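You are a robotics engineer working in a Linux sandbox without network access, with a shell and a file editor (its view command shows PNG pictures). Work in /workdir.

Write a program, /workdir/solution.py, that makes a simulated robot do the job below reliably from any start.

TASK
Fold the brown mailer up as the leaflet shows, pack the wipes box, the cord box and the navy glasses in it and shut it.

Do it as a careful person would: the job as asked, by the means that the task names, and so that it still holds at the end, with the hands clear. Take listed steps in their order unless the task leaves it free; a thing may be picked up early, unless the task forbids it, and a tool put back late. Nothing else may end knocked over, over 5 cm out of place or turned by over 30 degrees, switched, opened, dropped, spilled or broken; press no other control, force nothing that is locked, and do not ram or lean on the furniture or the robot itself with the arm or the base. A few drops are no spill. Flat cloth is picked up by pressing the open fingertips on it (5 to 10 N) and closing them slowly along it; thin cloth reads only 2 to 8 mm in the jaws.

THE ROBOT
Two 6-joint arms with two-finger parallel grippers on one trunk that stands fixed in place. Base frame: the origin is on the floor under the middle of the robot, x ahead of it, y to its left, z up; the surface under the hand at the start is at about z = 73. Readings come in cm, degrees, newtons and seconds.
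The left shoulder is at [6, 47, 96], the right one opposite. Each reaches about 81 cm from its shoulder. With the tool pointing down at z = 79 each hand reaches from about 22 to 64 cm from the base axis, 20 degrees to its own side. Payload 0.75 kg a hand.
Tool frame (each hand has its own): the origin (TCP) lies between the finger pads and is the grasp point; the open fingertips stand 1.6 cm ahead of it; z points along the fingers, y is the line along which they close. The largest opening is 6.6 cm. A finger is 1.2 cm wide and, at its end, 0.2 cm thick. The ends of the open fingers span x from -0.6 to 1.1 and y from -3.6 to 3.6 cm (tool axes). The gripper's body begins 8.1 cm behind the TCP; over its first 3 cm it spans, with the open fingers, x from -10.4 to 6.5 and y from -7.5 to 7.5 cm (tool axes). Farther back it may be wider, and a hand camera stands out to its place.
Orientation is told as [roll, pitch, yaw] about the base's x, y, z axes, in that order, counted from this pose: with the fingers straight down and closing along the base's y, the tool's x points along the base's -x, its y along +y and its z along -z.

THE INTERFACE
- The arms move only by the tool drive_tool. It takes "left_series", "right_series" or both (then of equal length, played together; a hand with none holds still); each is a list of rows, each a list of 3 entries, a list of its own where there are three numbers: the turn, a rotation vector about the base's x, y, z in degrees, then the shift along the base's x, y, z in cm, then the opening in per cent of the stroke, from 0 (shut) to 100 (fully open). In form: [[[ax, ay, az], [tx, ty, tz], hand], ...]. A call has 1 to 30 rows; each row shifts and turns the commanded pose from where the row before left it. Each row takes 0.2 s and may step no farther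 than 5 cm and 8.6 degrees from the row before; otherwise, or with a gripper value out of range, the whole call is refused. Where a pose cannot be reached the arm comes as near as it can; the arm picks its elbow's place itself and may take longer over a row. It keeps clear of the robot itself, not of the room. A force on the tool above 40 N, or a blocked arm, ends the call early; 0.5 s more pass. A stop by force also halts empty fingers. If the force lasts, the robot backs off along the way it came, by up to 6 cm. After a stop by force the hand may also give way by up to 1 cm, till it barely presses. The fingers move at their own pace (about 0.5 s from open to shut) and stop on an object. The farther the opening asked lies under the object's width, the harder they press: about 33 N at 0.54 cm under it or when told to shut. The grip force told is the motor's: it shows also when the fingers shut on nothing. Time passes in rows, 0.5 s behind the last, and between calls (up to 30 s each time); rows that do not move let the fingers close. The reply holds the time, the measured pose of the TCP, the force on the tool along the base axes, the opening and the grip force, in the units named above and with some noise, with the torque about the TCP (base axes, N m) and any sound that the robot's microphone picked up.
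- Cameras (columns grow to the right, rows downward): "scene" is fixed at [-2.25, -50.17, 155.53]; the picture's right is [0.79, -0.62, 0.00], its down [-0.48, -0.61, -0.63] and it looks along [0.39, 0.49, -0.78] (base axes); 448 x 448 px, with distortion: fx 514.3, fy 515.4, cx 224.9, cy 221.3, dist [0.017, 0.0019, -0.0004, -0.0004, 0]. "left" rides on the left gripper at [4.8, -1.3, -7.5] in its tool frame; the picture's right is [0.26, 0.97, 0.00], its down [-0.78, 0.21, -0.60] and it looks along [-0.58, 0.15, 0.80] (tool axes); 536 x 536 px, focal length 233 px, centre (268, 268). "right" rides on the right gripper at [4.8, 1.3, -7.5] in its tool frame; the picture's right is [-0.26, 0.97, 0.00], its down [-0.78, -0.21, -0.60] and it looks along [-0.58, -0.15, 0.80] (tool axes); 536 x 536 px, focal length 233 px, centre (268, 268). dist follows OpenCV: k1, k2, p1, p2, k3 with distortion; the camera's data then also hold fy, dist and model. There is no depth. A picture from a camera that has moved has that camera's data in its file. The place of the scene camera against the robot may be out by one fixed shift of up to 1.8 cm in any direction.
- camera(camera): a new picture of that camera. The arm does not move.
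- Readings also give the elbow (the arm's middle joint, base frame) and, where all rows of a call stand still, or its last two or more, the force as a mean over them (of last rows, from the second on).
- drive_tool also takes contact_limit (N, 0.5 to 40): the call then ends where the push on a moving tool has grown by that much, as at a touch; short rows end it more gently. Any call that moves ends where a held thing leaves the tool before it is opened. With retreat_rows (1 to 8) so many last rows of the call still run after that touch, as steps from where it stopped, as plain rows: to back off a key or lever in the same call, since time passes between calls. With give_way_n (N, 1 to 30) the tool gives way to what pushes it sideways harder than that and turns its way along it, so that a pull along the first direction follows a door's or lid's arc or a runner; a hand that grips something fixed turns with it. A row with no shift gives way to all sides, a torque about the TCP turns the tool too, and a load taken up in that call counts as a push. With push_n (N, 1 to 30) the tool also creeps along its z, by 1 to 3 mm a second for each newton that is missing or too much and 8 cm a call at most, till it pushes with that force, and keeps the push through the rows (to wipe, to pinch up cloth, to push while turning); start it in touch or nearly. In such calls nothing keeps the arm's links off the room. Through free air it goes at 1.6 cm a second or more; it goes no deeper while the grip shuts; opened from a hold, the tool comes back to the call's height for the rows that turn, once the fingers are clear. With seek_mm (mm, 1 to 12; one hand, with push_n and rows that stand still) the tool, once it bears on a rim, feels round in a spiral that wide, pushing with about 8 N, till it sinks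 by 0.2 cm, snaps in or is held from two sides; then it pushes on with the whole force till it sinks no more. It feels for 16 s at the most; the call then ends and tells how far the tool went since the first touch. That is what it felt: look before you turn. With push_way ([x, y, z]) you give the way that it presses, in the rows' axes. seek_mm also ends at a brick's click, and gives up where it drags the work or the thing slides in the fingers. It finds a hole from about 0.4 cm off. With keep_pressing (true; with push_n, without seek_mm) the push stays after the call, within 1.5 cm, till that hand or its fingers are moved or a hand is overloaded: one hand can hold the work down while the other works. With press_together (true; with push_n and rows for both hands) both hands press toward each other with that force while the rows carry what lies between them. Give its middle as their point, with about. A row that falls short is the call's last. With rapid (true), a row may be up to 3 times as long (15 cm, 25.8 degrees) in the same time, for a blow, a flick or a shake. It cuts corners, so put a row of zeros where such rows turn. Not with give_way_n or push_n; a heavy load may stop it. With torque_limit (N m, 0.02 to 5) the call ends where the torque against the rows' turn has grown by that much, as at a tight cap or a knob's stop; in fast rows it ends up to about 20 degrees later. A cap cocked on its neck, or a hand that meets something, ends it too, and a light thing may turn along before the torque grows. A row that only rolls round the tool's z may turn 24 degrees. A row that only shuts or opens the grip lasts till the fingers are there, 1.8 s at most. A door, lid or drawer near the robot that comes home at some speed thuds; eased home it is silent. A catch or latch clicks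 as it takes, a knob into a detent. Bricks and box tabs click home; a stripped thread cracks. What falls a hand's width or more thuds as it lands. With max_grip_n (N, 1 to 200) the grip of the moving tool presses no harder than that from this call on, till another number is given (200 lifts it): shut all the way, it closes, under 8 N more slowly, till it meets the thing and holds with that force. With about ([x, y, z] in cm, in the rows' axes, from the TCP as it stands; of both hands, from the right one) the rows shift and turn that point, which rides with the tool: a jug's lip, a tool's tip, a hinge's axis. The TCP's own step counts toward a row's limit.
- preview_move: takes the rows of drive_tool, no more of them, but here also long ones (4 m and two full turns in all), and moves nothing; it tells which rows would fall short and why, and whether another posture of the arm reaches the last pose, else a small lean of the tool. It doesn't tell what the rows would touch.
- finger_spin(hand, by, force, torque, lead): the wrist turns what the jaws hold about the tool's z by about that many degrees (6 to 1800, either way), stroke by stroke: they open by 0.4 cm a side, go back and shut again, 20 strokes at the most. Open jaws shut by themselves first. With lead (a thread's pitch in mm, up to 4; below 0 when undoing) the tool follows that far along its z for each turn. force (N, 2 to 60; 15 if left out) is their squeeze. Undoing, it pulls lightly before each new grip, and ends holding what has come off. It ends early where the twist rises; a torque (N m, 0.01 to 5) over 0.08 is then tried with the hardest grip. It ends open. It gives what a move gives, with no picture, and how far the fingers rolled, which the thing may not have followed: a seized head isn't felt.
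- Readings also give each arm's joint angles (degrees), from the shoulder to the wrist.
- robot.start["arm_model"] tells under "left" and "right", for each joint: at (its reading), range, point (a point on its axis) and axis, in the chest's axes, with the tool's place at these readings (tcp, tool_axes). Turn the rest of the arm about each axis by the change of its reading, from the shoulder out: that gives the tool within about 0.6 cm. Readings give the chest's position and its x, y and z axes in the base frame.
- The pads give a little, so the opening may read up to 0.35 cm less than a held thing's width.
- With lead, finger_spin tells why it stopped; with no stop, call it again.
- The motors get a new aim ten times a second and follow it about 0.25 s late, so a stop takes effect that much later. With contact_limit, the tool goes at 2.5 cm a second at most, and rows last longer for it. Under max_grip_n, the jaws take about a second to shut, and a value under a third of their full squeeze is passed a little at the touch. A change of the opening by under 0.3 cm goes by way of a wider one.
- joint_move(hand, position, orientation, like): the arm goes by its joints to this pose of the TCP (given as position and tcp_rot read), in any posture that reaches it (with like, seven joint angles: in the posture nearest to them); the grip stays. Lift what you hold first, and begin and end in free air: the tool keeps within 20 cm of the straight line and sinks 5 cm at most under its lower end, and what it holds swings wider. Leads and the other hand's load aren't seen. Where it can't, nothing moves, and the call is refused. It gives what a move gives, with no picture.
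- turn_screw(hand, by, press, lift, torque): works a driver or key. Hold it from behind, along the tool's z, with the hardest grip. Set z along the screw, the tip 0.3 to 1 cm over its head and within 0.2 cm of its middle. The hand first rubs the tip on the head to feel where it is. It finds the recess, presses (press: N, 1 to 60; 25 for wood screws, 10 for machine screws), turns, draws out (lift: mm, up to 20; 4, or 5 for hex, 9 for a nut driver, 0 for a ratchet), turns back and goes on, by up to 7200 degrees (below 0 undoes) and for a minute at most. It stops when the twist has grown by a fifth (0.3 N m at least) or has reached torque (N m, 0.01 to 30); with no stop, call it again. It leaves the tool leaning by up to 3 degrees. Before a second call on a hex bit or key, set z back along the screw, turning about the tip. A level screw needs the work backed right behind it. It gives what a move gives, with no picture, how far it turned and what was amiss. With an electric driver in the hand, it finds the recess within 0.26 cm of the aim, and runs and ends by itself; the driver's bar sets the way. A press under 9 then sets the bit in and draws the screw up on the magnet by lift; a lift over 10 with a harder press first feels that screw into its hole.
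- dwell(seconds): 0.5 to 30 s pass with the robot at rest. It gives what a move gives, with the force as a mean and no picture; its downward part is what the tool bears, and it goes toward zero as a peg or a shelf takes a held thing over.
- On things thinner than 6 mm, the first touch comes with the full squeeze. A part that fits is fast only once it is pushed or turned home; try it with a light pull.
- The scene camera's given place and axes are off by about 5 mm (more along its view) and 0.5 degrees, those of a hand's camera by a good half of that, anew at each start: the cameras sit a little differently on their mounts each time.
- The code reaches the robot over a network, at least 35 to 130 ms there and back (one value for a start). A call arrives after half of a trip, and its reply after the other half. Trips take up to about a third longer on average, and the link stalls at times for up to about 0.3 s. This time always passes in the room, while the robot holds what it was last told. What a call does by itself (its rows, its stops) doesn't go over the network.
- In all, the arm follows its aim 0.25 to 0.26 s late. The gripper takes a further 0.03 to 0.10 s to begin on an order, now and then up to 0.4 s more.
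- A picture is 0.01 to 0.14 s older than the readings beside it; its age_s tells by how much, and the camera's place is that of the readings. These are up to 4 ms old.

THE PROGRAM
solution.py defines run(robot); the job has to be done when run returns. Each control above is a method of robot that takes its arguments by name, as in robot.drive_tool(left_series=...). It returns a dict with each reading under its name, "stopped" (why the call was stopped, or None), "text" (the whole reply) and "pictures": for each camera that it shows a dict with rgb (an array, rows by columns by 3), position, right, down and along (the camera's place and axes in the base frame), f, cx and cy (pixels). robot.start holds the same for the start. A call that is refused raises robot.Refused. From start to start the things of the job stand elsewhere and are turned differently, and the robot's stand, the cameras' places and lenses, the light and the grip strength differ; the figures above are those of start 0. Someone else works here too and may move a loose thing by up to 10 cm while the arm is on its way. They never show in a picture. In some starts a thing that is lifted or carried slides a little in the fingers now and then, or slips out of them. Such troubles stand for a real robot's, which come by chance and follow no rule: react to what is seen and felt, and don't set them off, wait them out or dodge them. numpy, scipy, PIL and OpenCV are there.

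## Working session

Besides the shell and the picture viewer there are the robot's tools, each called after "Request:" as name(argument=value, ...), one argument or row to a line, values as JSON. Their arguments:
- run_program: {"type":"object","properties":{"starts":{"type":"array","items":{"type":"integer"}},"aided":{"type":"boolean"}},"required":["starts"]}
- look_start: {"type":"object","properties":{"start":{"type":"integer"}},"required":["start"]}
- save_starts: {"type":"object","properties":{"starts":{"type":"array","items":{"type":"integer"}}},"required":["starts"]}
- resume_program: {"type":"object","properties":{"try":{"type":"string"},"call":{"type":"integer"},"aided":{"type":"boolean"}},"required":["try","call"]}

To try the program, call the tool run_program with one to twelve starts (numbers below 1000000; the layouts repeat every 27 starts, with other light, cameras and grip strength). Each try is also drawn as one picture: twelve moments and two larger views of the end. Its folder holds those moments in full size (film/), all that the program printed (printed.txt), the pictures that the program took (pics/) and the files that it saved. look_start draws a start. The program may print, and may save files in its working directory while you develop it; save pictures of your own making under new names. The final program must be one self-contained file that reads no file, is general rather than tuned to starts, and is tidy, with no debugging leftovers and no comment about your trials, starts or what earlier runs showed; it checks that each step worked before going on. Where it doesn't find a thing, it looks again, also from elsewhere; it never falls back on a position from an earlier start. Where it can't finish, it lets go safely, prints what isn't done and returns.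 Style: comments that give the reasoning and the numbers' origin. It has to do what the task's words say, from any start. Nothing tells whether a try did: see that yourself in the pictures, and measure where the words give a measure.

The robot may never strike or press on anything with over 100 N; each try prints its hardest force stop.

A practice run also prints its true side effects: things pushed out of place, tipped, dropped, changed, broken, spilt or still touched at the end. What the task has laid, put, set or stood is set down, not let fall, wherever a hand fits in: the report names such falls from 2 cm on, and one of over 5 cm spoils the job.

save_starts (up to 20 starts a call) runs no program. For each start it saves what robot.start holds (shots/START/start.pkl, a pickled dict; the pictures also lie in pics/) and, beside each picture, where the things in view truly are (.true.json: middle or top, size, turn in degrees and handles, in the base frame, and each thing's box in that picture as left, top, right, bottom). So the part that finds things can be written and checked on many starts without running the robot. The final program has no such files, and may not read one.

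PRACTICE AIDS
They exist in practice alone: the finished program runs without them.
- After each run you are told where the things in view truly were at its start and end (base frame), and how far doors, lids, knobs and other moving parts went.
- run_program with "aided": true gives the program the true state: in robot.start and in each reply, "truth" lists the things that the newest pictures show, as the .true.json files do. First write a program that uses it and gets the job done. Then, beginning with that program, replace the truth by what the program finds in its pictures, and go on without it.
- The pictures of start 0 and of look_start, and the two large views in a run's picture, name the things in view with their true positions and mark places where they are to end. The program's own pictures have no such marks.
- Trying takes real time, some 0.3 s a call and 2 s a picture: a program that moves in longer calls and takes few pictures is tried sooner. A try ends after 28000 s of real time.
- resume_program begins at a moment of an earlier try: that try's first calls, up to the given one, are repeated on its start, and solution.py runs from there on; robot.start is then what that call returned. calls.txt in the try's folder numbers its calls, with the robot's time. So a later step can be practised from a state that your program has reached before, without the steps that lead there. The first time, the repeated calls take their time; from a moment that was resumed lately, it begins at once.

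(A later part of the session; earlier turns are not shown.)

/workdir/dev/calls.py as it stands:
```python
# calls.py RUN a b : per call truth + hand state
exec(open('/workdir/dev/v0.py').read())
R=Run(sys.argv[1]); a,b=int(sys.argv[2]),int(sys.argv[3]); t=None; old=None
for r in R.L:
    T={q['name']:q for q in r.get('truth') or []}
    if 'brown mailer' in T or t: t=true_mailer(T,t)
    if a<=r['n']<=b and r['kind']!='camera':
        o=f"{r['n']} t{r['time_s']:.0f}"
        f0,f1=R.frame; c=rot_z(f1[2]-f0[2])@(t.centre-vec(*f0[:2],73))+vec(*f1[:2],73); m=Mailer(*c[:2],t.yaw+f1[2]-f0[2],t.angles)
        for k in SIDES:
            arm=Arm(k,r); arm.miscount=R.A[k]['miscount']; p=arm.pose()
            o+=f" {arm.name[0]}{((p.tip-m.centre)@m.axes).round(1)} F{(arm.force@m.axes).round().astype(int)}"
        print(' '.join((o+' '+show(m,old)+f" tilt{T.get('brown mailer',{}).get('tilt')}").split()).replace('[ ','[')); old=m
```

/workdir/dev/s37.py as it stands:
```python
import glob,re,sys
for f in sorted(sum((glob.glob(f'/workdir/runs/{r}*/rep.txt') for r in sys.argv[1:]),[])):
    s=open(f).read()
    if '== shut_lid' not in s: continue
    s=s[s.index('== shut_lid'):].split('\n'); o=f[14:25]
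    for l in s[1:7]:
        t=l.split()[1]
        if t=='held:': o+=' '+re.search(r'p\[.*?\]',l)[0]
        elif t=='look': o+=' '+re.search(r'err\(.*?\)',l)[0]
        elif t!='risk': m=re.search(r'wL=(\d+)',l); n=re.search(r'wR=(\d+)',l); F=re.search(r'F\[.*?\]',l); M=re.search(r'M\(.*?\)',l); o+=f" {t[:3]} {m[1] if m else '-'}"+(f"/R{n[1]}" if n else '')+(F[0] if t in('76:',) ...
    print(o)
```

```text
truly, parts that move: brown mailer left outer wall turns from 90 (shut) to 0 (open) degrees: -0 at the start, -0.1 to 90.1 on the way, 89.6 at the end; brown mailer left front ear turns from 90 (shut) to 0 (open) degrees: -0 at the start, -75.8 to 172 on the way, 89.8 at the end; brown mailer front wall turns from 90 (shut) to 0 (open) degrees: 0 at the start, 0 to 160.5 on the way, 86.3 at the end; brown mailer left wall top turns from 90 (shut) to 0 (open) degrees: -0 at the start, -0.3 to 98.9 on the way, 94 at the end; brown mailer left back ear turns from 90 (shut) to 0 (open) degrees: 0 at the start, -76.4 to 160.8 on the way, 89.5 at the end; brown mailer left inner wall turns from 90 (shut) to 0 (open) degrees: -0 at the start, -0 to 110 on the way, 85.3 at the end; brown mailer right inner wall turns from 90 (shut) to 0 (open) degrees: -0 at the start, -0.3 to 109.7 on the way, 85.8 at the end; brown mailer right front ear turns from 90 (shut) to 0 (open) degrees: -0 at the start, -75.8 to 172 on the way, 89.4 at the end
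END 1258s real 2041s; the wipes box is no longer where it was ! pack('cord box',) 1

start 94: the program ran to its end; ended at 1234 s after 577 calls; force stops 0; side effects: none; picture: runs/085_start94/film.png
truly, at the start (base frame, cm): brown mailer middle [30.9, -3.3, 73.1], turned -117.0 degrees; wipes box middle [65.9, -27.4, 73.8], turned -81.0 degrees; brown mailer inside top [31.3, -3.4, 73.3], turned -117.0 degrees; cord box middle [54.0, 20.9, 73.8], turned -30.0 degrees; navy glasses middle [44.1, -34.1, 74.3], turned -17.0 degrees; brown mailer right lid wing middle [40.6, -20.5, 73.1], turned to 0.0 degrees (shut 90.0, open 0.0); brown mailer right back ear middle [32.9, -17.4, 73.1], turned to 0.0 degrees (shut 90.0, open 0.0); brown mailer left front ear middle [29.0, 10.9, 73.1], turned to -0.0 degrees (shut 90.0, open 0.0); navy glasses right temple middle [43.8, -33.1, 73.8], turned to 87.6 degrees (shut 88.0, open 0.0); brown mailer right wall top middle [23.5, -18.0, 73.1], turned to -0.0 degrees (shut 90.0, open 0.0); brown mailer right outer wall middle [25.0, -14.9, 73.1], turned to -0.0 degrees (shut 90.0, open 0.0); brown mailer front wall middle [23.5, 0.5, 73.1], turned to 0.0 degrees (shut 90.0, open 0.0); brown mailer right inner wall middle [21.9, -21.0, 73.1], turned to -0.0 degrees (shut 90.0, open 0.0); brown mailer left outer wall middle [36.8, 8.3, 73.1], turned to -0.0 degrees (shut 90.0, open 0.0); navy glasses left temple middle [44.8, -33.4, 73.2], turned to 85.0 degrees (shut 85.0, open 0.0); brown mailer lid middle [45.6, -10.7, 73.1], turned to -0.0 degrees (shut 90.0, open 0.0)
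truly, at the end (base frame, cm): brown mailer right wall top middle [40.3, -9.8, 79.4], turned to 91.0 degrees (shut 90.0, open 0.0); brown mailer left wall top middle [40.2, 9.3, 79.4], turned to 94.8 degrees (shut 90.0, open 0.0); brown mailer right outer wall middle [40.3, -10.1, 76.3], turned to 89.6 degrees (shut 90.0, open 0.0); brown mailer left outer wall middle [40.2, 9.6, 76.3], turned to 89.6 degrees (shut 90.0, open 0.0); brown mailer left lid wing middle [40.3, 8.2, 76.9], turned to 96.4 degrees (shut 90.0, open 0.0); brown mailer right lid wing middle [40.4, -8.4, 77.0], turned to 103.0 degrees (shut 90.0, open 0.0); brown mailer right inner wall middle [40.3, -9.4, 76.4], turned to 88.4 degrees (shut 90.0, open 0.0); brown mailer left inner wall middle [40.2, 8.9, 76.3], turned to 84.5 degrees (shut 90.0, open 0.0); brown mailer lid middle [40.2, -0.3, 79.2], turned to 91.4 degrees (shut 90.0, open 0.0); brown mailer front wall middle [35.0, -0.3, 76.3], turned to 89.1 degrees (shut 90.0, open 0.0); brown mailer tuck flap middle [35.3, -0.3, 76.2], turned to 88.2 degrees (shut 90.0, open 0.0); brown mailer back wall middle [45.3, -0.2, 76.3], turned to 91.2 degrees (shut 90.0, open 0.0); leaflet middle [75.5, 1.4, 86.3], turned -91.0 degrees; sun stick middle [26.3, -51.5, 74.2], turned -94.0 degrees; orange sunglasses middle [34.6, -54.9, 73.9], turned -87.0 degrees; blue tray middle [49.5, -55.0, 74.7], turned -90.0 degrees
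truly, parts that move: brown mailer right lid wing turns from 90 (shut) to 0 (open) degrees: 0 at the start, 0 to 172 on the way, 103 at the end; brown mailer right back ear turns from 90 (shut) to 0 (open) degrees: 0 at the start, -74.9 to 162 on the way, 89.5 at the end; brown mailer left front ear turns from 90 (shut) to 0 (open) degrees: -0 at the start, -75.5 to 172 on the way, 89.4 at the end; navy glasses right temple turns from 88 (shut) to 0 (open) degrees: 87.6 at the start, 87.5 to 87.7 on the way, 87.6 at the end; brown mailer right wall top turns from 90 (shut) to 0 (open) degrees: -0 at the start, -1 to 98.5 on the way, 91 at the end; brown mailer right outer wall turns from 90 (shut) to 0 (open) degrees: -0 at the start, -0.1 to 90.5 on the way, 89.6 at the end; brown mailer front wall turns from 90 (shut) to 0 (open) degrees: 0 at the start, 0 to 160.4 on the way, 89.1 at the end; brown mailer right inner wall turns from 90 (shut) to 0 (open) degrees: -0 at the start, -0.1 to 109.5 on the way, 88.4 at the end
END 1234s real 2005s;
```

```bash
cd /workdir; python3 dev/s37.py 085 2>&1 | tail -30; sed -n '/== fold_wing/,$p' runs/085_start71/rep.txt | cut -c1-220 | head -120
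```

```text
085_start70 p[-1.6 9.1 7.5] err(-0.0,-0.0,0) 112 - ent 102 76: 97F[0 -2 3] shu -
085_start71 p[-1.7 8.9 7.3] err(-0.2,0.2,0) 112 102 ent 116 76: 138F[0 -3 12] shu -/R98
085_start72 p[-1.5 9.2 7.4] err(0.1,-0.0,0) 112 - 537 - 538 - ent -
085_start73 p[-1.5 9.4 7.4] err(-0.0,-0.1,0) 112 - 543 - ent - 76: -F[0 -3 3]
085_start74 p[-1.7 9.4 7.3] err(0.0,0.1,0) 112 - ent - 76: -F[0 -2 3] shu -
085_start75 p[-1.8 9.3 7.3] err(-0.0,-0.0,0) 112 - 544 - ent - 76: -F[-1 -3 4]
085_start77 p[-1.7 9.4 7.3] err(-0.0,0.1,1) 112 - ent - 76: -F[0 -1 4] shu -
085_start78 p[-1.6 9.2 7.3] err(-0.1,0.1,1) 112 - ent 112 76: 96F[0 -1 4] shu -
085_start79 p[-1.4 8.9 7.4] err(-0.1,-0.1,-0) 112 102 541 - ent 113 76: 118F[-1 -6 8]
085_start80 p[-1.6 9.3 7.3] err(-0.1,-0.0,0) 112 - ent - 76: -F[1 -1 4] shu -
085_start91 p[-1.7 9.3 7.3] err(-0.0,0.1,-0) 112 - ent - 76: -F[-2 -2 3] shu -
085_start94 p[-1.7 9.1 7.5] err(-0.0,-0.1,0) 112 - ent 102 76: 96F[-1 -2 4] shu -
513 == fold_wing(1, False) 0 t1053 |
518 pinch: r p[6.8 -4.6 18.7] e[-0. 0. 0.1] F[2 1 0] g0.17 | M(38.9,2.8,1.0)
520 pinch: l p[6.7 11.7 10.2] e[-0.1 0.1 -0.3] F[-3 1 0] g0.17 | tilt1
524 let go: | wL=45 tilt1
529 105: l p[6.7 8.5 11.5] e[0.2 0.4 -0. ] F[-3 3 0] g4.98 | M(39.1,2.7,1.0) l=-18 wL=106 tilt1
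531 clip: l p[7.2 5.7 11.4] e[0.3 0.3 0.1] F[-3 4 1] g0.66 | M(39.1,2.5,0.5) l=-19 wL=172 tilt1
534 let go: | M(39.1,2.7,0.2) wL=96
541 look fit0.76 err(-0.1,0.0,0) tL-4 iL+4: |
541 == fold_wing(-1, True) 0 t1117 |
545 pinch: l p[6.6 4.6 18.7] e[0. 0. -0.] F[2 -1 0] g0.17 | l=-18
548 pinch: r p[6.7 -11.5 10.6] e[-0. 0.1 0.1] F[-4 -1 1] g0.2 | M(39.2,2.7,1.2)
552 let go: | M(39.1,2.8,1.2) wR=45 tilt1
557 105: r p[6.6 -8.6 11.6] e[0.3 -0.5 0. ] F[-3 -4 2] g4.98 | M(39.3,3.0,0.2) wR=102 tilt1
559 clip: r p[7. -5.8 11.4] e[0.2 -0.3 0.1] F[-3 -4 1] g0.63 | M(39.4,3.3,1.0) wR=172 tilt1
561 let go: | M(39.4,3.5,-1.2)
562 58: r p[0.9 -5.5 9.2] e[0.1 0. 0.2] F[0 0 4] g0.59 | M(39.5,3.5,-2.8) b=91 l=53
571 look fit0.84 err(-0.1,-0.0,-0) tL-4 iL+4: | M(39.9,3.8,-1.7) l=22 wR=103
571 == shut_lid(-1,) 0 t1189 |
574 held: l p[-1.7 8.9 7.3] e[-0. -0.4 -0.1] F[-1 -1 17] g4.55 | tilt2
576 look fit0.78 err(-0.2,0.2,0) tL-5 iL+5: | tilt2
578 112: r p[-0.7 -1.1 9.5] e[0.1 -0.1 -0.2] F[-5 -4 3] g6.01 | l=51 t=115 wL=102
579 entered: r p[-1.7 -0.9 8.5] e[0.5 0.1 0.7] F[-3 -3 8] g4.39 | M(40.2,4.1,0.2) l=64 wL=116
580 76: r p[-2.3 -1.1 8.9] e[1.3 -0.1 0.8] F[0 -3 12] g6.01 | f=86 l=70 t=102 wL=138
582 shut: r p[-3.8 -0.8 7.4] e[-0.1 0.2 0.5] F[-2 -2 15] g5.91 | M(38.7,4.8,-0.9) l=92 t=88 wR=98
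589 look fit0.89 err(-0.1,0.0,-0) tL-5 iL+13 wL-61 wR+5: | M(38.6,4.3,-0.9) l=90 wL=156
589 END: |
```

```bash
cd /workdir; cat src/d_4shut.py
```

```text
# ---------------------------------------------------------------- shutting

class Job(Packer):
    def __init__(self, robot):
        super().__init__(robot)
        self.undone = ["folding the mailer", *(f"packing the {thing.name}" for thing in THINGS), "shutting the lid"]

    def on_tuck(self, side, **angles):
        return self.mailer.folded(angles).on(side, "tuck", (25.0, 4.6), tool_axes(vec(-sin(12), -cos(12), 0), X))

    def on_wing(self, side, angle):
        return self.mailer.folded({("wing", LEFT): angle}).on(
            side, ("wing", LEFT), (15.7, 11.6), tool_axes(vec(-sin(55), -cos(55), 0), Y))

    def clip(self, side, angle, behind, out=0.0, radius=3.4, **angles):
        """One fingertip on a wing that stands at an angle, the other behind the lid."""
        _, v, z = Mailer(0, 0, 0, {("wing", LEFT): angle}).point(("wing", LEFT), 0, WING_CREASE + radius, 0)
        return self.mailer.folded(angles).on(side, "lid", (16.6, v + out + 0.1, (z - behind) / 2),
                                             tool_axes(vec(-sin(30), -cos(30), 0), X), z + behind)

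    def pinch(self, side, pose):
        self.travel({side: pose._replace(gap=3.5)}, 7, 0.25)
        self.go({side: pose}, rest=2, max_grip_n=200)
        rep('pinch', side)
        if self.arms[side].opening < CARD / 3:
            raise Trouble("the fingers missed the card")

    def let_go(self, side):
        pose = self.arms[side].goal._replace(gap=3.0, push=np.zeros(3))
        self.go({side: pose}, rest=2)
        self.go({side: backed(pose, 7)}, free=True)
        rep('let go')

    def crease_tuck(self, side, attempt):
        """Twist the tuck flap over. The other hand holds the lid by a wing, or the box would swing up."""
        start = self.mailer.angles["tuck"]
        self.pinch(-side, self.on_wing(-side, self.mailer.angles["wing", -side]))
        self.pinch(side, self.on_tuck(side))
        self.go({side: [self.on_tuck(side, tuck=angle) for angle in np.linspace(start, 118 + 4 * attempt, 8)]})
        rep('tuck', side)
        self.go({side: [self.on_tuck(side, tuck=angle) for angle in (100, 85, 70, 56)]})
        self.let_go(side)
        self.let_go(-side)
        self.look({"tuck": 55})

    def fold_wing(self, side, lower, attempt):
        """Twist a wing half way, then clip it flat on the lid so that it stays square.

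        With `lower`, the clip then also swings the lid down and back, which leaves it leaning forward.
        """
        start = self.mailer.angles["wing", side]
        self.pinch(-side, self.on_tuck(-side))
        if start < 35:
            self.pinch(side, self.on_wing(side, start))
            self.go({side: [self.on_wing(side, angle) for angle in (*np.linspace(start, 96, 6), 80, 62, 48)]})
            self.let_go(side)
            start = 48
        self.mailer = self.mailer.folded({("wing", side): start})
        radius = np.interp(start, (55, 80), (3.4, 5.8))
        self.travel({side: self.clip(side, start - 5, np.interp(start, (55, 80), (1.5, 0.6)), 4, radius)}, 0, 0.3)
        self.place({side: self.clip(side, start - 5, 1.5, 1)}, within=0.2)
        self.go({side: [self.clip(side, angle, 1.5) for angle in (50, 70, 90, 105)]}, pace=0.5)
        rep('105', side)
        self.go({side: [self.clip(side, angle, 0.0) for angle in (125, 145, 160, 168)]}, pace=0.3)
        self.go({side: self.clip(side, 170, 0.0)._replace(gap=0.0)}, rest=8 + 6 * attempt, max_grip_n=12)
        rep('clip', side)
        lid = self.mailer.angles["lid"]
        if lower:
            self.let_go(-side)
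            way = [self.clip(side, 170, 0.0, lid=angle)._replace(gap=0.0, push=-2 * Z)
                   for angle in (*np.linspace(lid, 58, 6), 46, 35, 24)]
            self.go({side: way[:6]})
            rep('58', side)
            self.go({side: way[6:]})
            lid = 24
        self.go({side: [self.clip(side, *stage, lid=lid) for stage in (
            (160, 0.1, 0, 3.4), (140, 0.3, 0, 4.4), (110, 0.5, 0, 5.8), (90, 0.6, 1, 5.8), (90, 0.6, 7, 5.8))]},
            pace=0.7, free=True)
        if not lower:
            self.let_go(-side)
        self.look({("wing", side): 95, "lid": lid})

    def on_lid(self, side, lid, force):
        point = self.mailer.folded({"lid": lid}).point("lid", TUCK_CREASE - 4.2, 1.0, 0)
        return self.mailer.pose(side, point, rot_y(np.interp(lid, (68, 85), (0, 12))) @ aim(-90, 62), 6.0, -force * Z, (0, 3.0, 0))

    def hold_wall(self, side):
        """Hold the box down by the top of a side wall.

        The fingers lie low and on its outer half, so that they leave the inner edge free for the wing to pass.
        """
        axes, point = aim(-90, 24), (-1.7, 9.66)
        pose = self.mailer.pose(side, (*point, WALL + CARD), axes, 4.6, spot=lowest_spot(axes, 0))
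        self.travel({side: shifted(pose, 0.8 * Z)}, 4, 0.12)
        self.go({side: [pose, pose._replace(push=-16 * Z)]}, pace=0.5)
        self.holds[side] = point
        rep('held', side)
        self.glance()

    def enter_tuck(self, side):
        """Pinch over the ridge of lid and tuck flap, and steer the flap in behind the front wall."""
        def ridge(tuck, lid, gap=6.0, pitch=0.0, force=0.0, clear=0.0):
            near = self.mailer.folded({"tuck": tuck, "lid": lid}).point("tuck", TUCK_CREASE + 3.4, 1.0, -clear)
            push = force * vec(-cos(lid + tuck), 0, -sin(lid + tuck) - 0.3)
            return self.mailer.pose(side, near, rot_y(-pitch) @ aim(-90, 62 + 0.35 * pitch), gap, push, (0, -gap / 2, 0))

        self.hold_wall(-side)
        tuck, lid = self.mailer.angles["tuck"], self.mailer.angles["lid"]
        self.travel({side: ridge(tuck, lid, clear=1.0)}, 2, 0.2)
        self.go({side: [ridge(tuck, lid), ridge(tuck + 15, 42, force=1.5), ridge(95, 46, force=3), ridge(112, 48, force=4)]},
                pace=0.4, rest=1, max_grip_n=200)
        rep('112', side)
        self.go({side: [ridge(118, 54, 4.6, 14, 4), ridge(118, 60, 4.3, 20, 3), ridge(116, 66, 4.3, 24, 3)]},
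                pace=0.3, turn_pace=3, rest=1)
        rep('entered', side)
        # The lid has to be held down before the pinch opens, or the flap springs out again.
        self.go({side: [self.arms[side].goal._replace(push=self.mailer.axes @ vec(1.5, 0, -7)),
                        self.on_lid(side, 68, 7), self.on_lid(side, 76, 6)]}, pace=0.5, rest=1)
        rep('76', side)
        self.go({-side: backed(self.arms[-side].goal, 5)}, pace=1, free=True)
        self.holds.clear()

    def shut_lid(self, side, attempt):
        """Press the lid shut, once the tuck flap is behind the front wall."""
        lid = self.mailer.angles["lid"]
        if lid < 66:
            self.enter_tuck(side)
        else:
            self.travel({side: shifted(self.on_lid(side, lid, 0), Z)}, 3, 0.3)
        self.work({side: [self.on_lid(side, 85, 6), self.on_lid(side, 91, 8 + 2 * attempt)]}, pace=0.5, rest=2)
        rep('shut', side)
        self.go({side: shifted(self.on_lid(side, 91, 0), 6 * Z)}, pace=1, free=True)
        self.look({"back": 90, "lid": 90, "tuck": 90})

    def is_shut(self):
        """The lid is level to within 0.3 cm at its front, and the tuck flap points down."""
        angles = self.mailer.angles
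        return angles["back"] + angles["lid"] > 178.2 and angles["tuck"] > 70

    def shut(self):
        """Steps 6 and 7 of the leaflet: wings and tuck flap folded, lid shut."""
        self.until(lambda angles: angles["tuck"] > 42, self.crease_tuck, RIGHT)
        self.until(lambda angles: angles["wing", LEFT] > 85, self.fold_wing, LEFT, False)
        self.until(lambda angles: angles["wing", RIGHT] > 85 and angles["lid"] > 10, self.fold_wing, RIGHT, True)
        # The lowered lid is in the way of dragging, and one hand reaches it well within 4 cm of the spot.
        if np.linalg.norm(self.mailer.centre[:2] - self.spot) < 4 and abs(self.mailer.yaw) < 12:
            self.spot = None
        self.until(lambda _: self.is_shut(), self.shut_lid, RIGHT)

    def do(self):
        self.fold_tray(*self.make_room(self.survey()))
        self.undone.pop(0)
        self.holds.clear()
        self.look()
        for thing in THINGS:
            self.until(lambda _: thing not in self.places, self.pack, thing)
            self.undone.pop(0)
        self.shut()
        self.undone.pop(0)

    def stand_clear(self):
        """Let go, and lift both hands well away from the work."""
        self.withdraw()
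        for side, arm in self.arms.items():
            raised = at_height(arm.goal, max(arm.goal.tip[2] - TABLE, 16))
            self.rig.move({side: [shifted(raised, 4 * side * Y), shifted(raised, 10 * side * Y)]}, free=True)


def run(robot):
    job = Job(robot)
    try:
        job.do()
    except (Trouble, robot.Refused) as trouble:
        print(f"Stopped because {trouble}. Not done: {', '.join(job.undone)}.")
        job.stand_clear()
    else:
        print("The mailer is folded, packed and shut.")
```

```bash
cd /workdir; python3 dev/calls.py 085_start71 571 584 | cut -c1-260; cat dev/s37.py; for s in 70 71 72 73 74 75 77 78 79 80 91 94; do echo $s $(grep -A1 -B2 'held: l' runs/085_start$s/rep.txt | tail -4 | cut -c1-110 | tr '\n' '#'); done
```

```text
import glob,re,sys
for f in sorted(sum((glob.glob(f'/workdir/runs/{r}*/rep.txt') for r in sys.argv[1:]),[])):
    s=open(f).read()
    if '== shut_lid' not in s: continue
    s=s[s.index('== shut_lid'):].split('\n'); o=f[14:25]
    for l in s[1:7]:
        t=l.split()[1]
        if t=='held:': o+=' '+re.search(r'p\[.*?\]',l)[0]
        elif t=='look': o+=' '+re.search(r'err\(.*?\)',l)[0]
        elif t!='risk': m=re.search(r'wL=(\d+)',l); n=re.search(r'wR=(\d+)',l); F=re.search(r'F\[.*?\]',l); M=re.search(r'M\(.*?\)',l); o+=f" {t[:3]} {m[1] if m else '-'}"+(f"/R{n[1]}" if n else '')+(F[0] if t in('76:',) else '')
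    print(o)
70 552 look fit0.87 err(-0.1,0.0,-0) tL-4 iL+5 tR-5 iR+5: | M(39.7,2.6,-0.0) l=24 wR=103#552 == shut_lid(-1,) 0 t1139 |#555 held: l p[-1.6 9.1 7.5] e[0.1 -0.2 0. ] F[0 0 17] g4.58 |#557 look fit0.87 err(-0.0,-0.0,0) tL-5 iL+5 tR-5 iR+5: |#
71 571 look fit0.84 err(-0.1,-0.0,-0) tL-4 iL+4: | M(39.9,3.8,-1.7) l=22 wR=103#571 == shut_lid(-1,) 0 t1189 |#574 held: l p[-1.7 8.9 7.3] e[-0. -0.4 -0.1] F[-1 -1 17] g4.55 | tilt2#576 look fit0.78 err(-0.2,0.2,0) tL-5 iL+5: | tilt2#
72 527 look fit0.85 err(0.1,-0.0,-0) tL-5 iL+5 iR+12: | M(39.6,-1.3,-0.6) l=22 wR=103#527 == shut_lid(-1,) 0 t1096 |#531 held: l p[-1.5 9.2 7.4] e[0.2 -0.1 -0.1] F[-1 -1 17] g4.58 |#533 look fit0.86 err(0.1,-0.0,0) tL-5 iL+5 iR+12: |#
73 534 look fit0.85 err(-0.0,-0.1,-0) tL-4 iL+5 iR+11: | M(39.2,2.4,-0.2) l=22 wR=103#534 == shut_lid(-1,) 0 t1132 |#538 held: l p[-1.5 9.4 7.4] e[0.2 0.2 -0.1] F[-1 2 18] g4.58 |#540 look fit0.85 err(-0.0,-0.1,0) iL+4 iR+11: |#
74 563 look fit0.84 err(-0.0,0.1,0) tL-4 iL+5 tR-5 iR+5: | M(39.4,3.5,1.6) l=22 wR=103#563 == shut_lid(-1,) 0 t1173 |#567 held: l p[-1.7 9.4 7.3] e[0. 0.2 -0.2] F[-1 0 16] g4.6 |#569 look fit0.86 err(0.0,0.1,0) tL-4 iL+5 tR-5 iR+5: |#
75 534 look fit0.84 err(-0.0,0.0,-0) tR-5 iR+5: | M(39.7,1.5,1.7) l=22 wR=103#534 == shut_lid(-1,) 0 t1125 |#537 held: l p[-1.8 9.3 7.3] e[-0.1 0. -0.1] F[-2 1 17] g4.57 | beL=90#539 look fit0.83 err(-0.0,-0.0,0) tR-5 iR+5: |#
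77 591 look fit0.86 err(-0.0,0.0,0) iL+13 tR-5 iR+5: | M(38.9,7.3,-1.4) l=23 wR=103#591 == shut_lid(-1,) 0 t1273 |#595 held: l p[-1.7 9.4 7.3] e[0. 0.2 -0.2] F[-1 0 18] g4.58 |#597 look fit0.83 err(-0.0,0.1,1) iL+13 tR-5 iR+5: |#
78 591 look fit0.86 err(-0.0,0.1,0) tR+4: | M(39.9,0.5,-0.8) l=22 wR=103#591 == shut_lid(-1,) 0 t1205 |#594 held: l p[-1.6 9.2 7.3] e[0.1 -0. -0.1] F[0 0 16] g4.59 |#596 look fit0.86 err(-0.1,0.1,1) tL-4 iL+5 tR+4: |#
79 531 look fit0.86 err(-0.2,-0.2,-0) tL-4 iL+4 tR-5 iR+5: | M(40.4,3.8,-3.0) l=24 wR=103#531 == shut_lid(-1,) 0 t1119 |#534 held: l p[-1.4 8.9 7.4] e[0.3 -0.3 -0. ] F[0 0 17] g4.58 |#536 look fit0.88 err(-0.1,-0.1,-0) tL-5 iL+5 tR-5 iR+5: |#
80 552 look fit0.81 err(-0.1,-0.0,0) tL-5 iL+5 iR+6: | M(39.6,-4.4,-1.1) l=21 wR=103#552 == shut_lid(-1,) 0 t1185 |#555 held: l p[-1.6 9.3 7.3] e[0.1 0. -0.2] F[0 2 16] g4.58 |#557 look fit0.82 err(-0.1,-0.0,0) tL-4 iL+5 iR+6: |#
91 601 look fit0.85 err(-0.1,0.1,-0) tL-5 iL+5 tR-5 iR+5: | M(39.9,5.9,1.2) l=22 wR=103#601 == shut_lid(-1,) 0 t1220 |#605 held: l p[-1.7 9.3 7.3] e[-0. 0. -0.2] F[-1 1 15] g4.58 |#607 look fit0.86 err(-0.0,0.1,-0) tL-4 iL+4 tR-5 iR+5: |#
94 556 look fit0.86 err(-0.1,-0.1,-0) tL-5 iL+5: | M(39.9,-0.6,-1.2) l=23 wR=103#556 == shut_lid(-1,) 0 t1192 |#560 held: l p[-1.7 9.1 7.5] e[-0. -0.2 -0. ] F[0 0 14] g4.57 |#562 look fit0.88 err(-0.0,-0.1,0) tL-5 iL+5: |#Traceback (most recent call last):
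  File "/workdir/dev/calls.py", line 3, in <module>
    R=Run(sys.argv[1]); a,b=int(sys.argv[2]),int(sys.argv[3]); t=None; old=None
  File "<string>", line 18, in __init__
  File "<string>", line 6, in rundir
IndexError: list index out of range
```

```bash
cd /workdir; cat src/d_1hands.py
```

```text
# ---------------------------------------------------------------- getting about and looking

CORNER = 0.55       # half the width of a fingertip
DECK, DECK_TOP = 17.6, 83.3     # the front and the top of the robot's deck, which overhangs the table
TRIES, FIRMEST = 6, 3           # how often a step is tried, and up to which try it is done more firmly
# The left hand's tip, heading, dip and roll for the first pictures. The wrist is turned in many
# ways, so that each joint's miscount shows by itself.
SURVEY = ((34, 12, 20, 0, 80, 0), (28, 17, 12, -90, 90, -45), (41, 13, 18, -60, 60, 0), (37, 13, 18, -30, 65, 170),
          (40, 24, 13, -120, 30, 0), (34, 24, 11, -90, 45, -135), (41, 13, 14, -120, 30, 180), (35, 25, 16, -65, 45, 140))
# Two places for a camera beside the mailer, some 30 degrees apart as seen from it.
STATIONS = ((-2, 27, 24), (13, 31, 15))


def lowest_spot(axes, gap):
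    """The corner of the fingertips that meets a level surface first."""
    return vec(0.4 - CORNER * np.tanh(30 * axes[2, 0]), -gap / 2 * np.tanh(30 * axes[2, 1]), 0)


def deck_distance(points):
    return np.maximum(points[:, 0] - DECK, points[:, 2] - DECK_TOP).min()


def watching(side, eye, target):
    """The pose that aims a hand's camera at a target; the fingers leave the most in view 8 degrees off their line."""
    sight = target - eye
    axes = aim(atan2(sight[1], sight[0]), atan2(-sight[2], np.hypot(*sight[:2])) + 8)
    return Pose(eye - axes @ (mount(side)[0] - TIP * Z), axes, STROKE)


class Hands:
    """Moves the hands round the mailer, and keeps up with how it lies."""

    def __init__(self, robot):
        self.rig = Rig(robot)
        self.arms = self.rig.arms
        self.mailer = None  # as it should be now
        self.seen = None    # as it was at the last full look
        self.halted = False
        self.holds = {}     # where on the mailer a hand holds it down
        self.spot = None    # where the mailer has to lie for the work in hand

    def go(self, paths, **options):
        self.halted = False
        if not self.rig.move(paths, **options):
            raise Trouble("an arm was stopped")

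    def work(self, paths, **options):
        """A stroke against the card. After a stop close to its end, the further strokes are left out, up to the
        move that lets go."""
        holding = {side: arm.goal._replace(push=0.8 * arm.goal.push) for side, arm in self.arms.items() if side not in paths}
        if not self.halted and not self.rig.move(paths, **options):
            self.halted = True
            rep('!! halted', *SIDES)
            if holding:     # a stop ends the other hand's push too
                self.rig.move(holding)
            if (any(self.arms[side].miss(end_of(path)) > 3 for side, path in paths.items())
                    or any(self.arms[side].force[2] < 10 for side in self.holds)):
                raise Trouble("an arm was stopped")

    def place(self, paths, **options):
        if not self.rig.place(paths, **options):
            raise Trouble("an arm was stopped")

    def clearance(self, side, pose):
        """How far a hand and its load keep from the mailer, the deck, and things up to 2 cm high on the table."""
        points = hand_points(side, pose)
        if side in self.rig.loads:
            points = np.vstack([points, self.rig.loads[side] @ pose.axes.T + pose.tip])
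        return min(self.mailer.distance(points), deck_distance(points), points[:, 2].min() - TABLE - 2)

    def route(self, side, start, end):
        """The way between two poses that keeps clear best: straight, or round the side."""
        arm, ways = self.arms[side], [[start, end]]
        other = KDTree(hand_points(-side, self.arms[-side].goal))
        for v, z in itertools.product((22, 30), (11,) if self.rig.loads else (16, 11)):
            hub = self.mailer.pose(side, (-3, v, z), start.axes).tip
            middle = arm.between(start, end, 0.5)._replace(tip=hub)
            wide = [shifted(pose, side * Y * np.clip(side * (hub - pose.tip)[1], 0, 12)) for pose in (start, end)]
            ways += [[start, middle, end], [start, start._replace(tip=hub), end._replace(tip=hub), end],
                     [start, wide[0], middle, wide[1], end]]
        best, least = None, np.inf
        for way in ways:
            risk = 0.0
            for a, b in zip(way, way[1:]):
                count = int(max(np.linalg.norm(b.tip - a.tip) / 2.5, arm.swing(a, b) / 12)) + 1
                for pose in (arm.between(a, b, (k + 0.5) / count) for k in range(count) if risk < least):
                    room = min(self.clearance(side, pose), arm.slack(pose) / 3 + 2,
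                               other.query(hand_points(side, pose), distance_upper_bound=3)[0].min() - 1)
                    risk += max(0.0, 1.8 - room) ** 3
            if risk < least:
                best, least = way, risk
            if least < 0.2:
                break
        DEV_ROUTE(locals())
        return best

    def travel(self, targets, approach=0.0, within=2.0):
        """Bring hands to poses in free air: out along the fingers, across, and in along the fingers."""
        paths = {}
        for side, target in targets.items():
            here = backed(self.arms[side].goal, 0)
            clear = next((pose for pose in (backed(here, distance) for distance in range(8))
                          if self.clearance(side, pose) > 2), backed(here, 8))
            slowing = [backed(target, distance) for distance in (3, 1.5, 0.5, 0) if distance < approach]
            paths[side] = [here, *self.route(side, clear, backed(target, approach)), *slowing]
            self.holds.pop(side, None)
        self.place(paths, within=within, pace=4.0)

    def withdraw(self):
        """Let go of whatever the hands hold or press on, and back them off."""
        order = sorted(self.arms.items(), key=lambda item: item[0] in self.holds)
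        self.rig.loads, self.halted, self.holds = {}, False, {}
        for side, arm in order:
            pose = arm.pose()._replace(gap=min(arm.opening + 1.5, STROKE) if arm.opening > 0.1 else 0.0)
            self.rig.move({side: pose}, rest=2, max_grip_n=200)
            if self.mailer and self.clearance(side, pose) < 2:
                self.rig.move({side: backed(pose, 5)}, pace=1.5, free=True)

    def view(self, side):
        picture = self.rig.robot.camera(camera=NAME[side])["pictures"][NAME[side]]
        return View(self.arms[side], picture, self.arms[-side])

    def survey(self):
        """Calibrate on the flat blank, if need be from further places. Gives the pictures."""
        views = []
        for x, y in ((0, 0), (-3, 4), (3, -4)):
            for *tip, heading, dip, roll in SURVEY:
                self.rig.move({side: Mailer(x, y, 0).pose(side, tip, aim(heading, dip, roll), STROKE) for side in SIDES},
                              pace=4.0, rest=1, free=True)
                views += [self.view(side) for side in SIDES]
            self.mailer = self.seen = calibrate(views)
            if self.mailer:
                return views
        raise Trouble("the flat mailer was not found")

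    def lookout(self, side, station=STATIONS[0], target=(2, 0, 2)):
        """The pose for a picture of the mailer. The stations go with it only as far as the arms reach them well."""
        origin = vec(*np.clip(self.mailer.centre[:2], (30, -7), (40, 7)), TABLE)
        return watching(side, origin + vec(1, side, 1) * station, self.mailer.centre + self.mailer.axes @ target)

    def look(self, expected=None):
        """Look at the mailer with the free hands; `expected` gives the creases that were just worked on."""
        self.mailer = self.mailer.folded(expected or {})
        corners = dict(zip(PANELS, self.mailer.corners()))
        middle = np.mean([corners[name].mean(0) for name in expected or ["lid"]], 0)
        target = np.minimum(0.6 * (middle - self.mailer.centre) @ self.mailer.axes, (12, 12, 4))
        views = [self.view(side) for side in self.holds]
        free = [side for side in SIDES if side not in self.holds]
        for station in STATIONS[::-1]:
            self.travel({side: self.lookout(side, station, target) for side in free})
            views += [self.view(side) for side in free]
        self.follow(views, self.seen)
        self.seen = self.mailer
        return views

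    def glance(self):
        """Check on the mailer from where the hands are."""
        self.follow([self.view(side) for side in SIDES], self.mailer)

    def follow(self, views, before):
        expected, found = self.mailer, track(views, self.mailer, before)
        if not found:
            raise Trouble("the mailer was not recognised")
        self.mailer = found
        if (self.holds or self.rig.loads) and np.linalg.norm(found.centre - expected.centre) > 2.5:
            raise Trouble("the mailer has been pushed away")

    def realign(self):
        """Bring the mailer to its spot, square to the robot. The arms reach all of it only within these bounds."""
        for attempt in range(TRIES if self.spot else 0):
            ahead, aside = self.mailer.centre[:2] - self.spot
            if -1.1 < ahead < 1.4 and abs(aside) < 2 and abs(self.mailer.yaw) < 6:
                return
            self.drag(min(attempt, FIRMEST))

    def drag(self, attempt):
        """Slide the mailer by the fingertips: pressed on a side that lies flat, or on the base beside one that is
        half raised, or shut on one that stands."""
        def pressing(side, share):
            mailer = start.toward(*self.spot, share)
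            outer = start.angles["outer", side]
            if start.angles["back"] < 5:
                point, heading, dip, roll = (8, 12, CARD), -90, 68, 180
            elif outer < 15:
                point, heading, dip, roll = (0, 15.0, CARD), -90, 68 if start.angles["back"] < 45 else 52, 180
            elif outer < 75:
                point, heading, dip, roll = (-0.3, 1.5, CARD), 0, 78, 180
            else:
                point, heading, dip, roll = (-1, EAR_CREASE, 4.3), 0, 66, 180
            axes = aim(heading - side * mailer.yaw, dip, roll)
            return mailer.pose(side, point, axes, spot=lowest_spot(axes, 0))

        start = self.mailer
        gaps = {side: 3.0 * (start.angles["outer", side] >= 75) for side in SIDES}
        self.travel({side: shifted(pressing(side, 0), 1.5 * Z)._replace(gap=gaps[side]) for side in SIDES}, 6, 0.3)
        paths, load = {}, -(10 + 2 * attempt) * Z
        for side in SIDES:
            poses = [pressing(side, share) for share in np.linspace(0, 1, 5)]
            way = poses[-1].tip - poses[-2].tip
            pull = (5.0 + attempt) * way / (np.linalg.norm(way) + 0.05)
            paths[side] = [poses[0], poses[0]._replace(push=load), *(pose._replace(push=pull + load) for pose in poses[1:])]
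        self.work(paths, pace=0.7)
        rep('dragged', *SIDES)
        ends = {side: arm.pose()._replace(gap=gaps[side], push=load) for side, arm in self.arms.items()}
        self.go({side: [end, end, shifted(end, 2 * Z)] for side, end in ends.items()}, pace=0.7, free=True)
        self.mailer = start.toward(*self.spot, 1)
        self.look()

    def until(self, done, step, *args):
        """Repeat a step till the mailer is seen to be as it should. Each step is told how firmly to try."""
        def is_done():
            bonus = 1 + 0.025 * np.clip(attempt - 1, 0, FIRMEST)    # once a fold was tried again, a little less will do
            return done({name: angle * bonus for name, angle in self.mailer.angles.items()})

        upset = None
        for attempt in range(TRIES + 1):
            try:
                # A bad hold would spoil every try, so every other one begins afresh.
                if upset or (attempt in (2, 4) and not is_done()):
                    self.withdraw()
                    self.look()
                    upset = None
                if is_done():
                    return
                if attempt < TRIES:
                    rep(f"== {step.__name__}{args} {attempt}")
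                    self.realign()
                    step(*args, min(attempt, FIRMEST))
            except Trouble as trouble:
                rep(f"!! {trouble}", *SIDES)
                upset = trouble
        raise Trouble(f"the step '{step.__name__.replace('_', ' ')}' failed {TRIES} times" + (f" ({upset})" if upset else ""))

    def hold_down(self, side, point, axes=aim(-90, 58, 180), gap=0.0):
        """Press the blank on the table with both fingertips; 22 N hold against a push of 10 N."""
        if self.holds.get(side) == point:
            return
        if -side in self.holds:
            self.travel({-side: self.lookout(-side)})
        pose = self.mailer.pose(side, (*point, CARD), axes, gap, spot=lowest_spot(axes, gap))
        self.travel({side: shifted(pose, 1.2 * Z)}, 8, 0.3)
        self.go({side: [pose, pose._replace(push=-22 * Z)]}, pace=0.5)
        # Friction adds to the reading, which has to keep well under the 40 N that stop the robot.
        excess = np.linalg.norm(self.arms[side].force) - 24
        if excess > 2:
            self.go({side: pose._replace(push=(min(excess, 6) - 22) * Z)})
        rep("held", side)
        if self.arms[side].pose().tip[2] > pose.tip[2] + 0.45:
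            raise Trouble("the blank does not lie flat under the holding hand")
        self.holds[side] = point
        self.glance()
```

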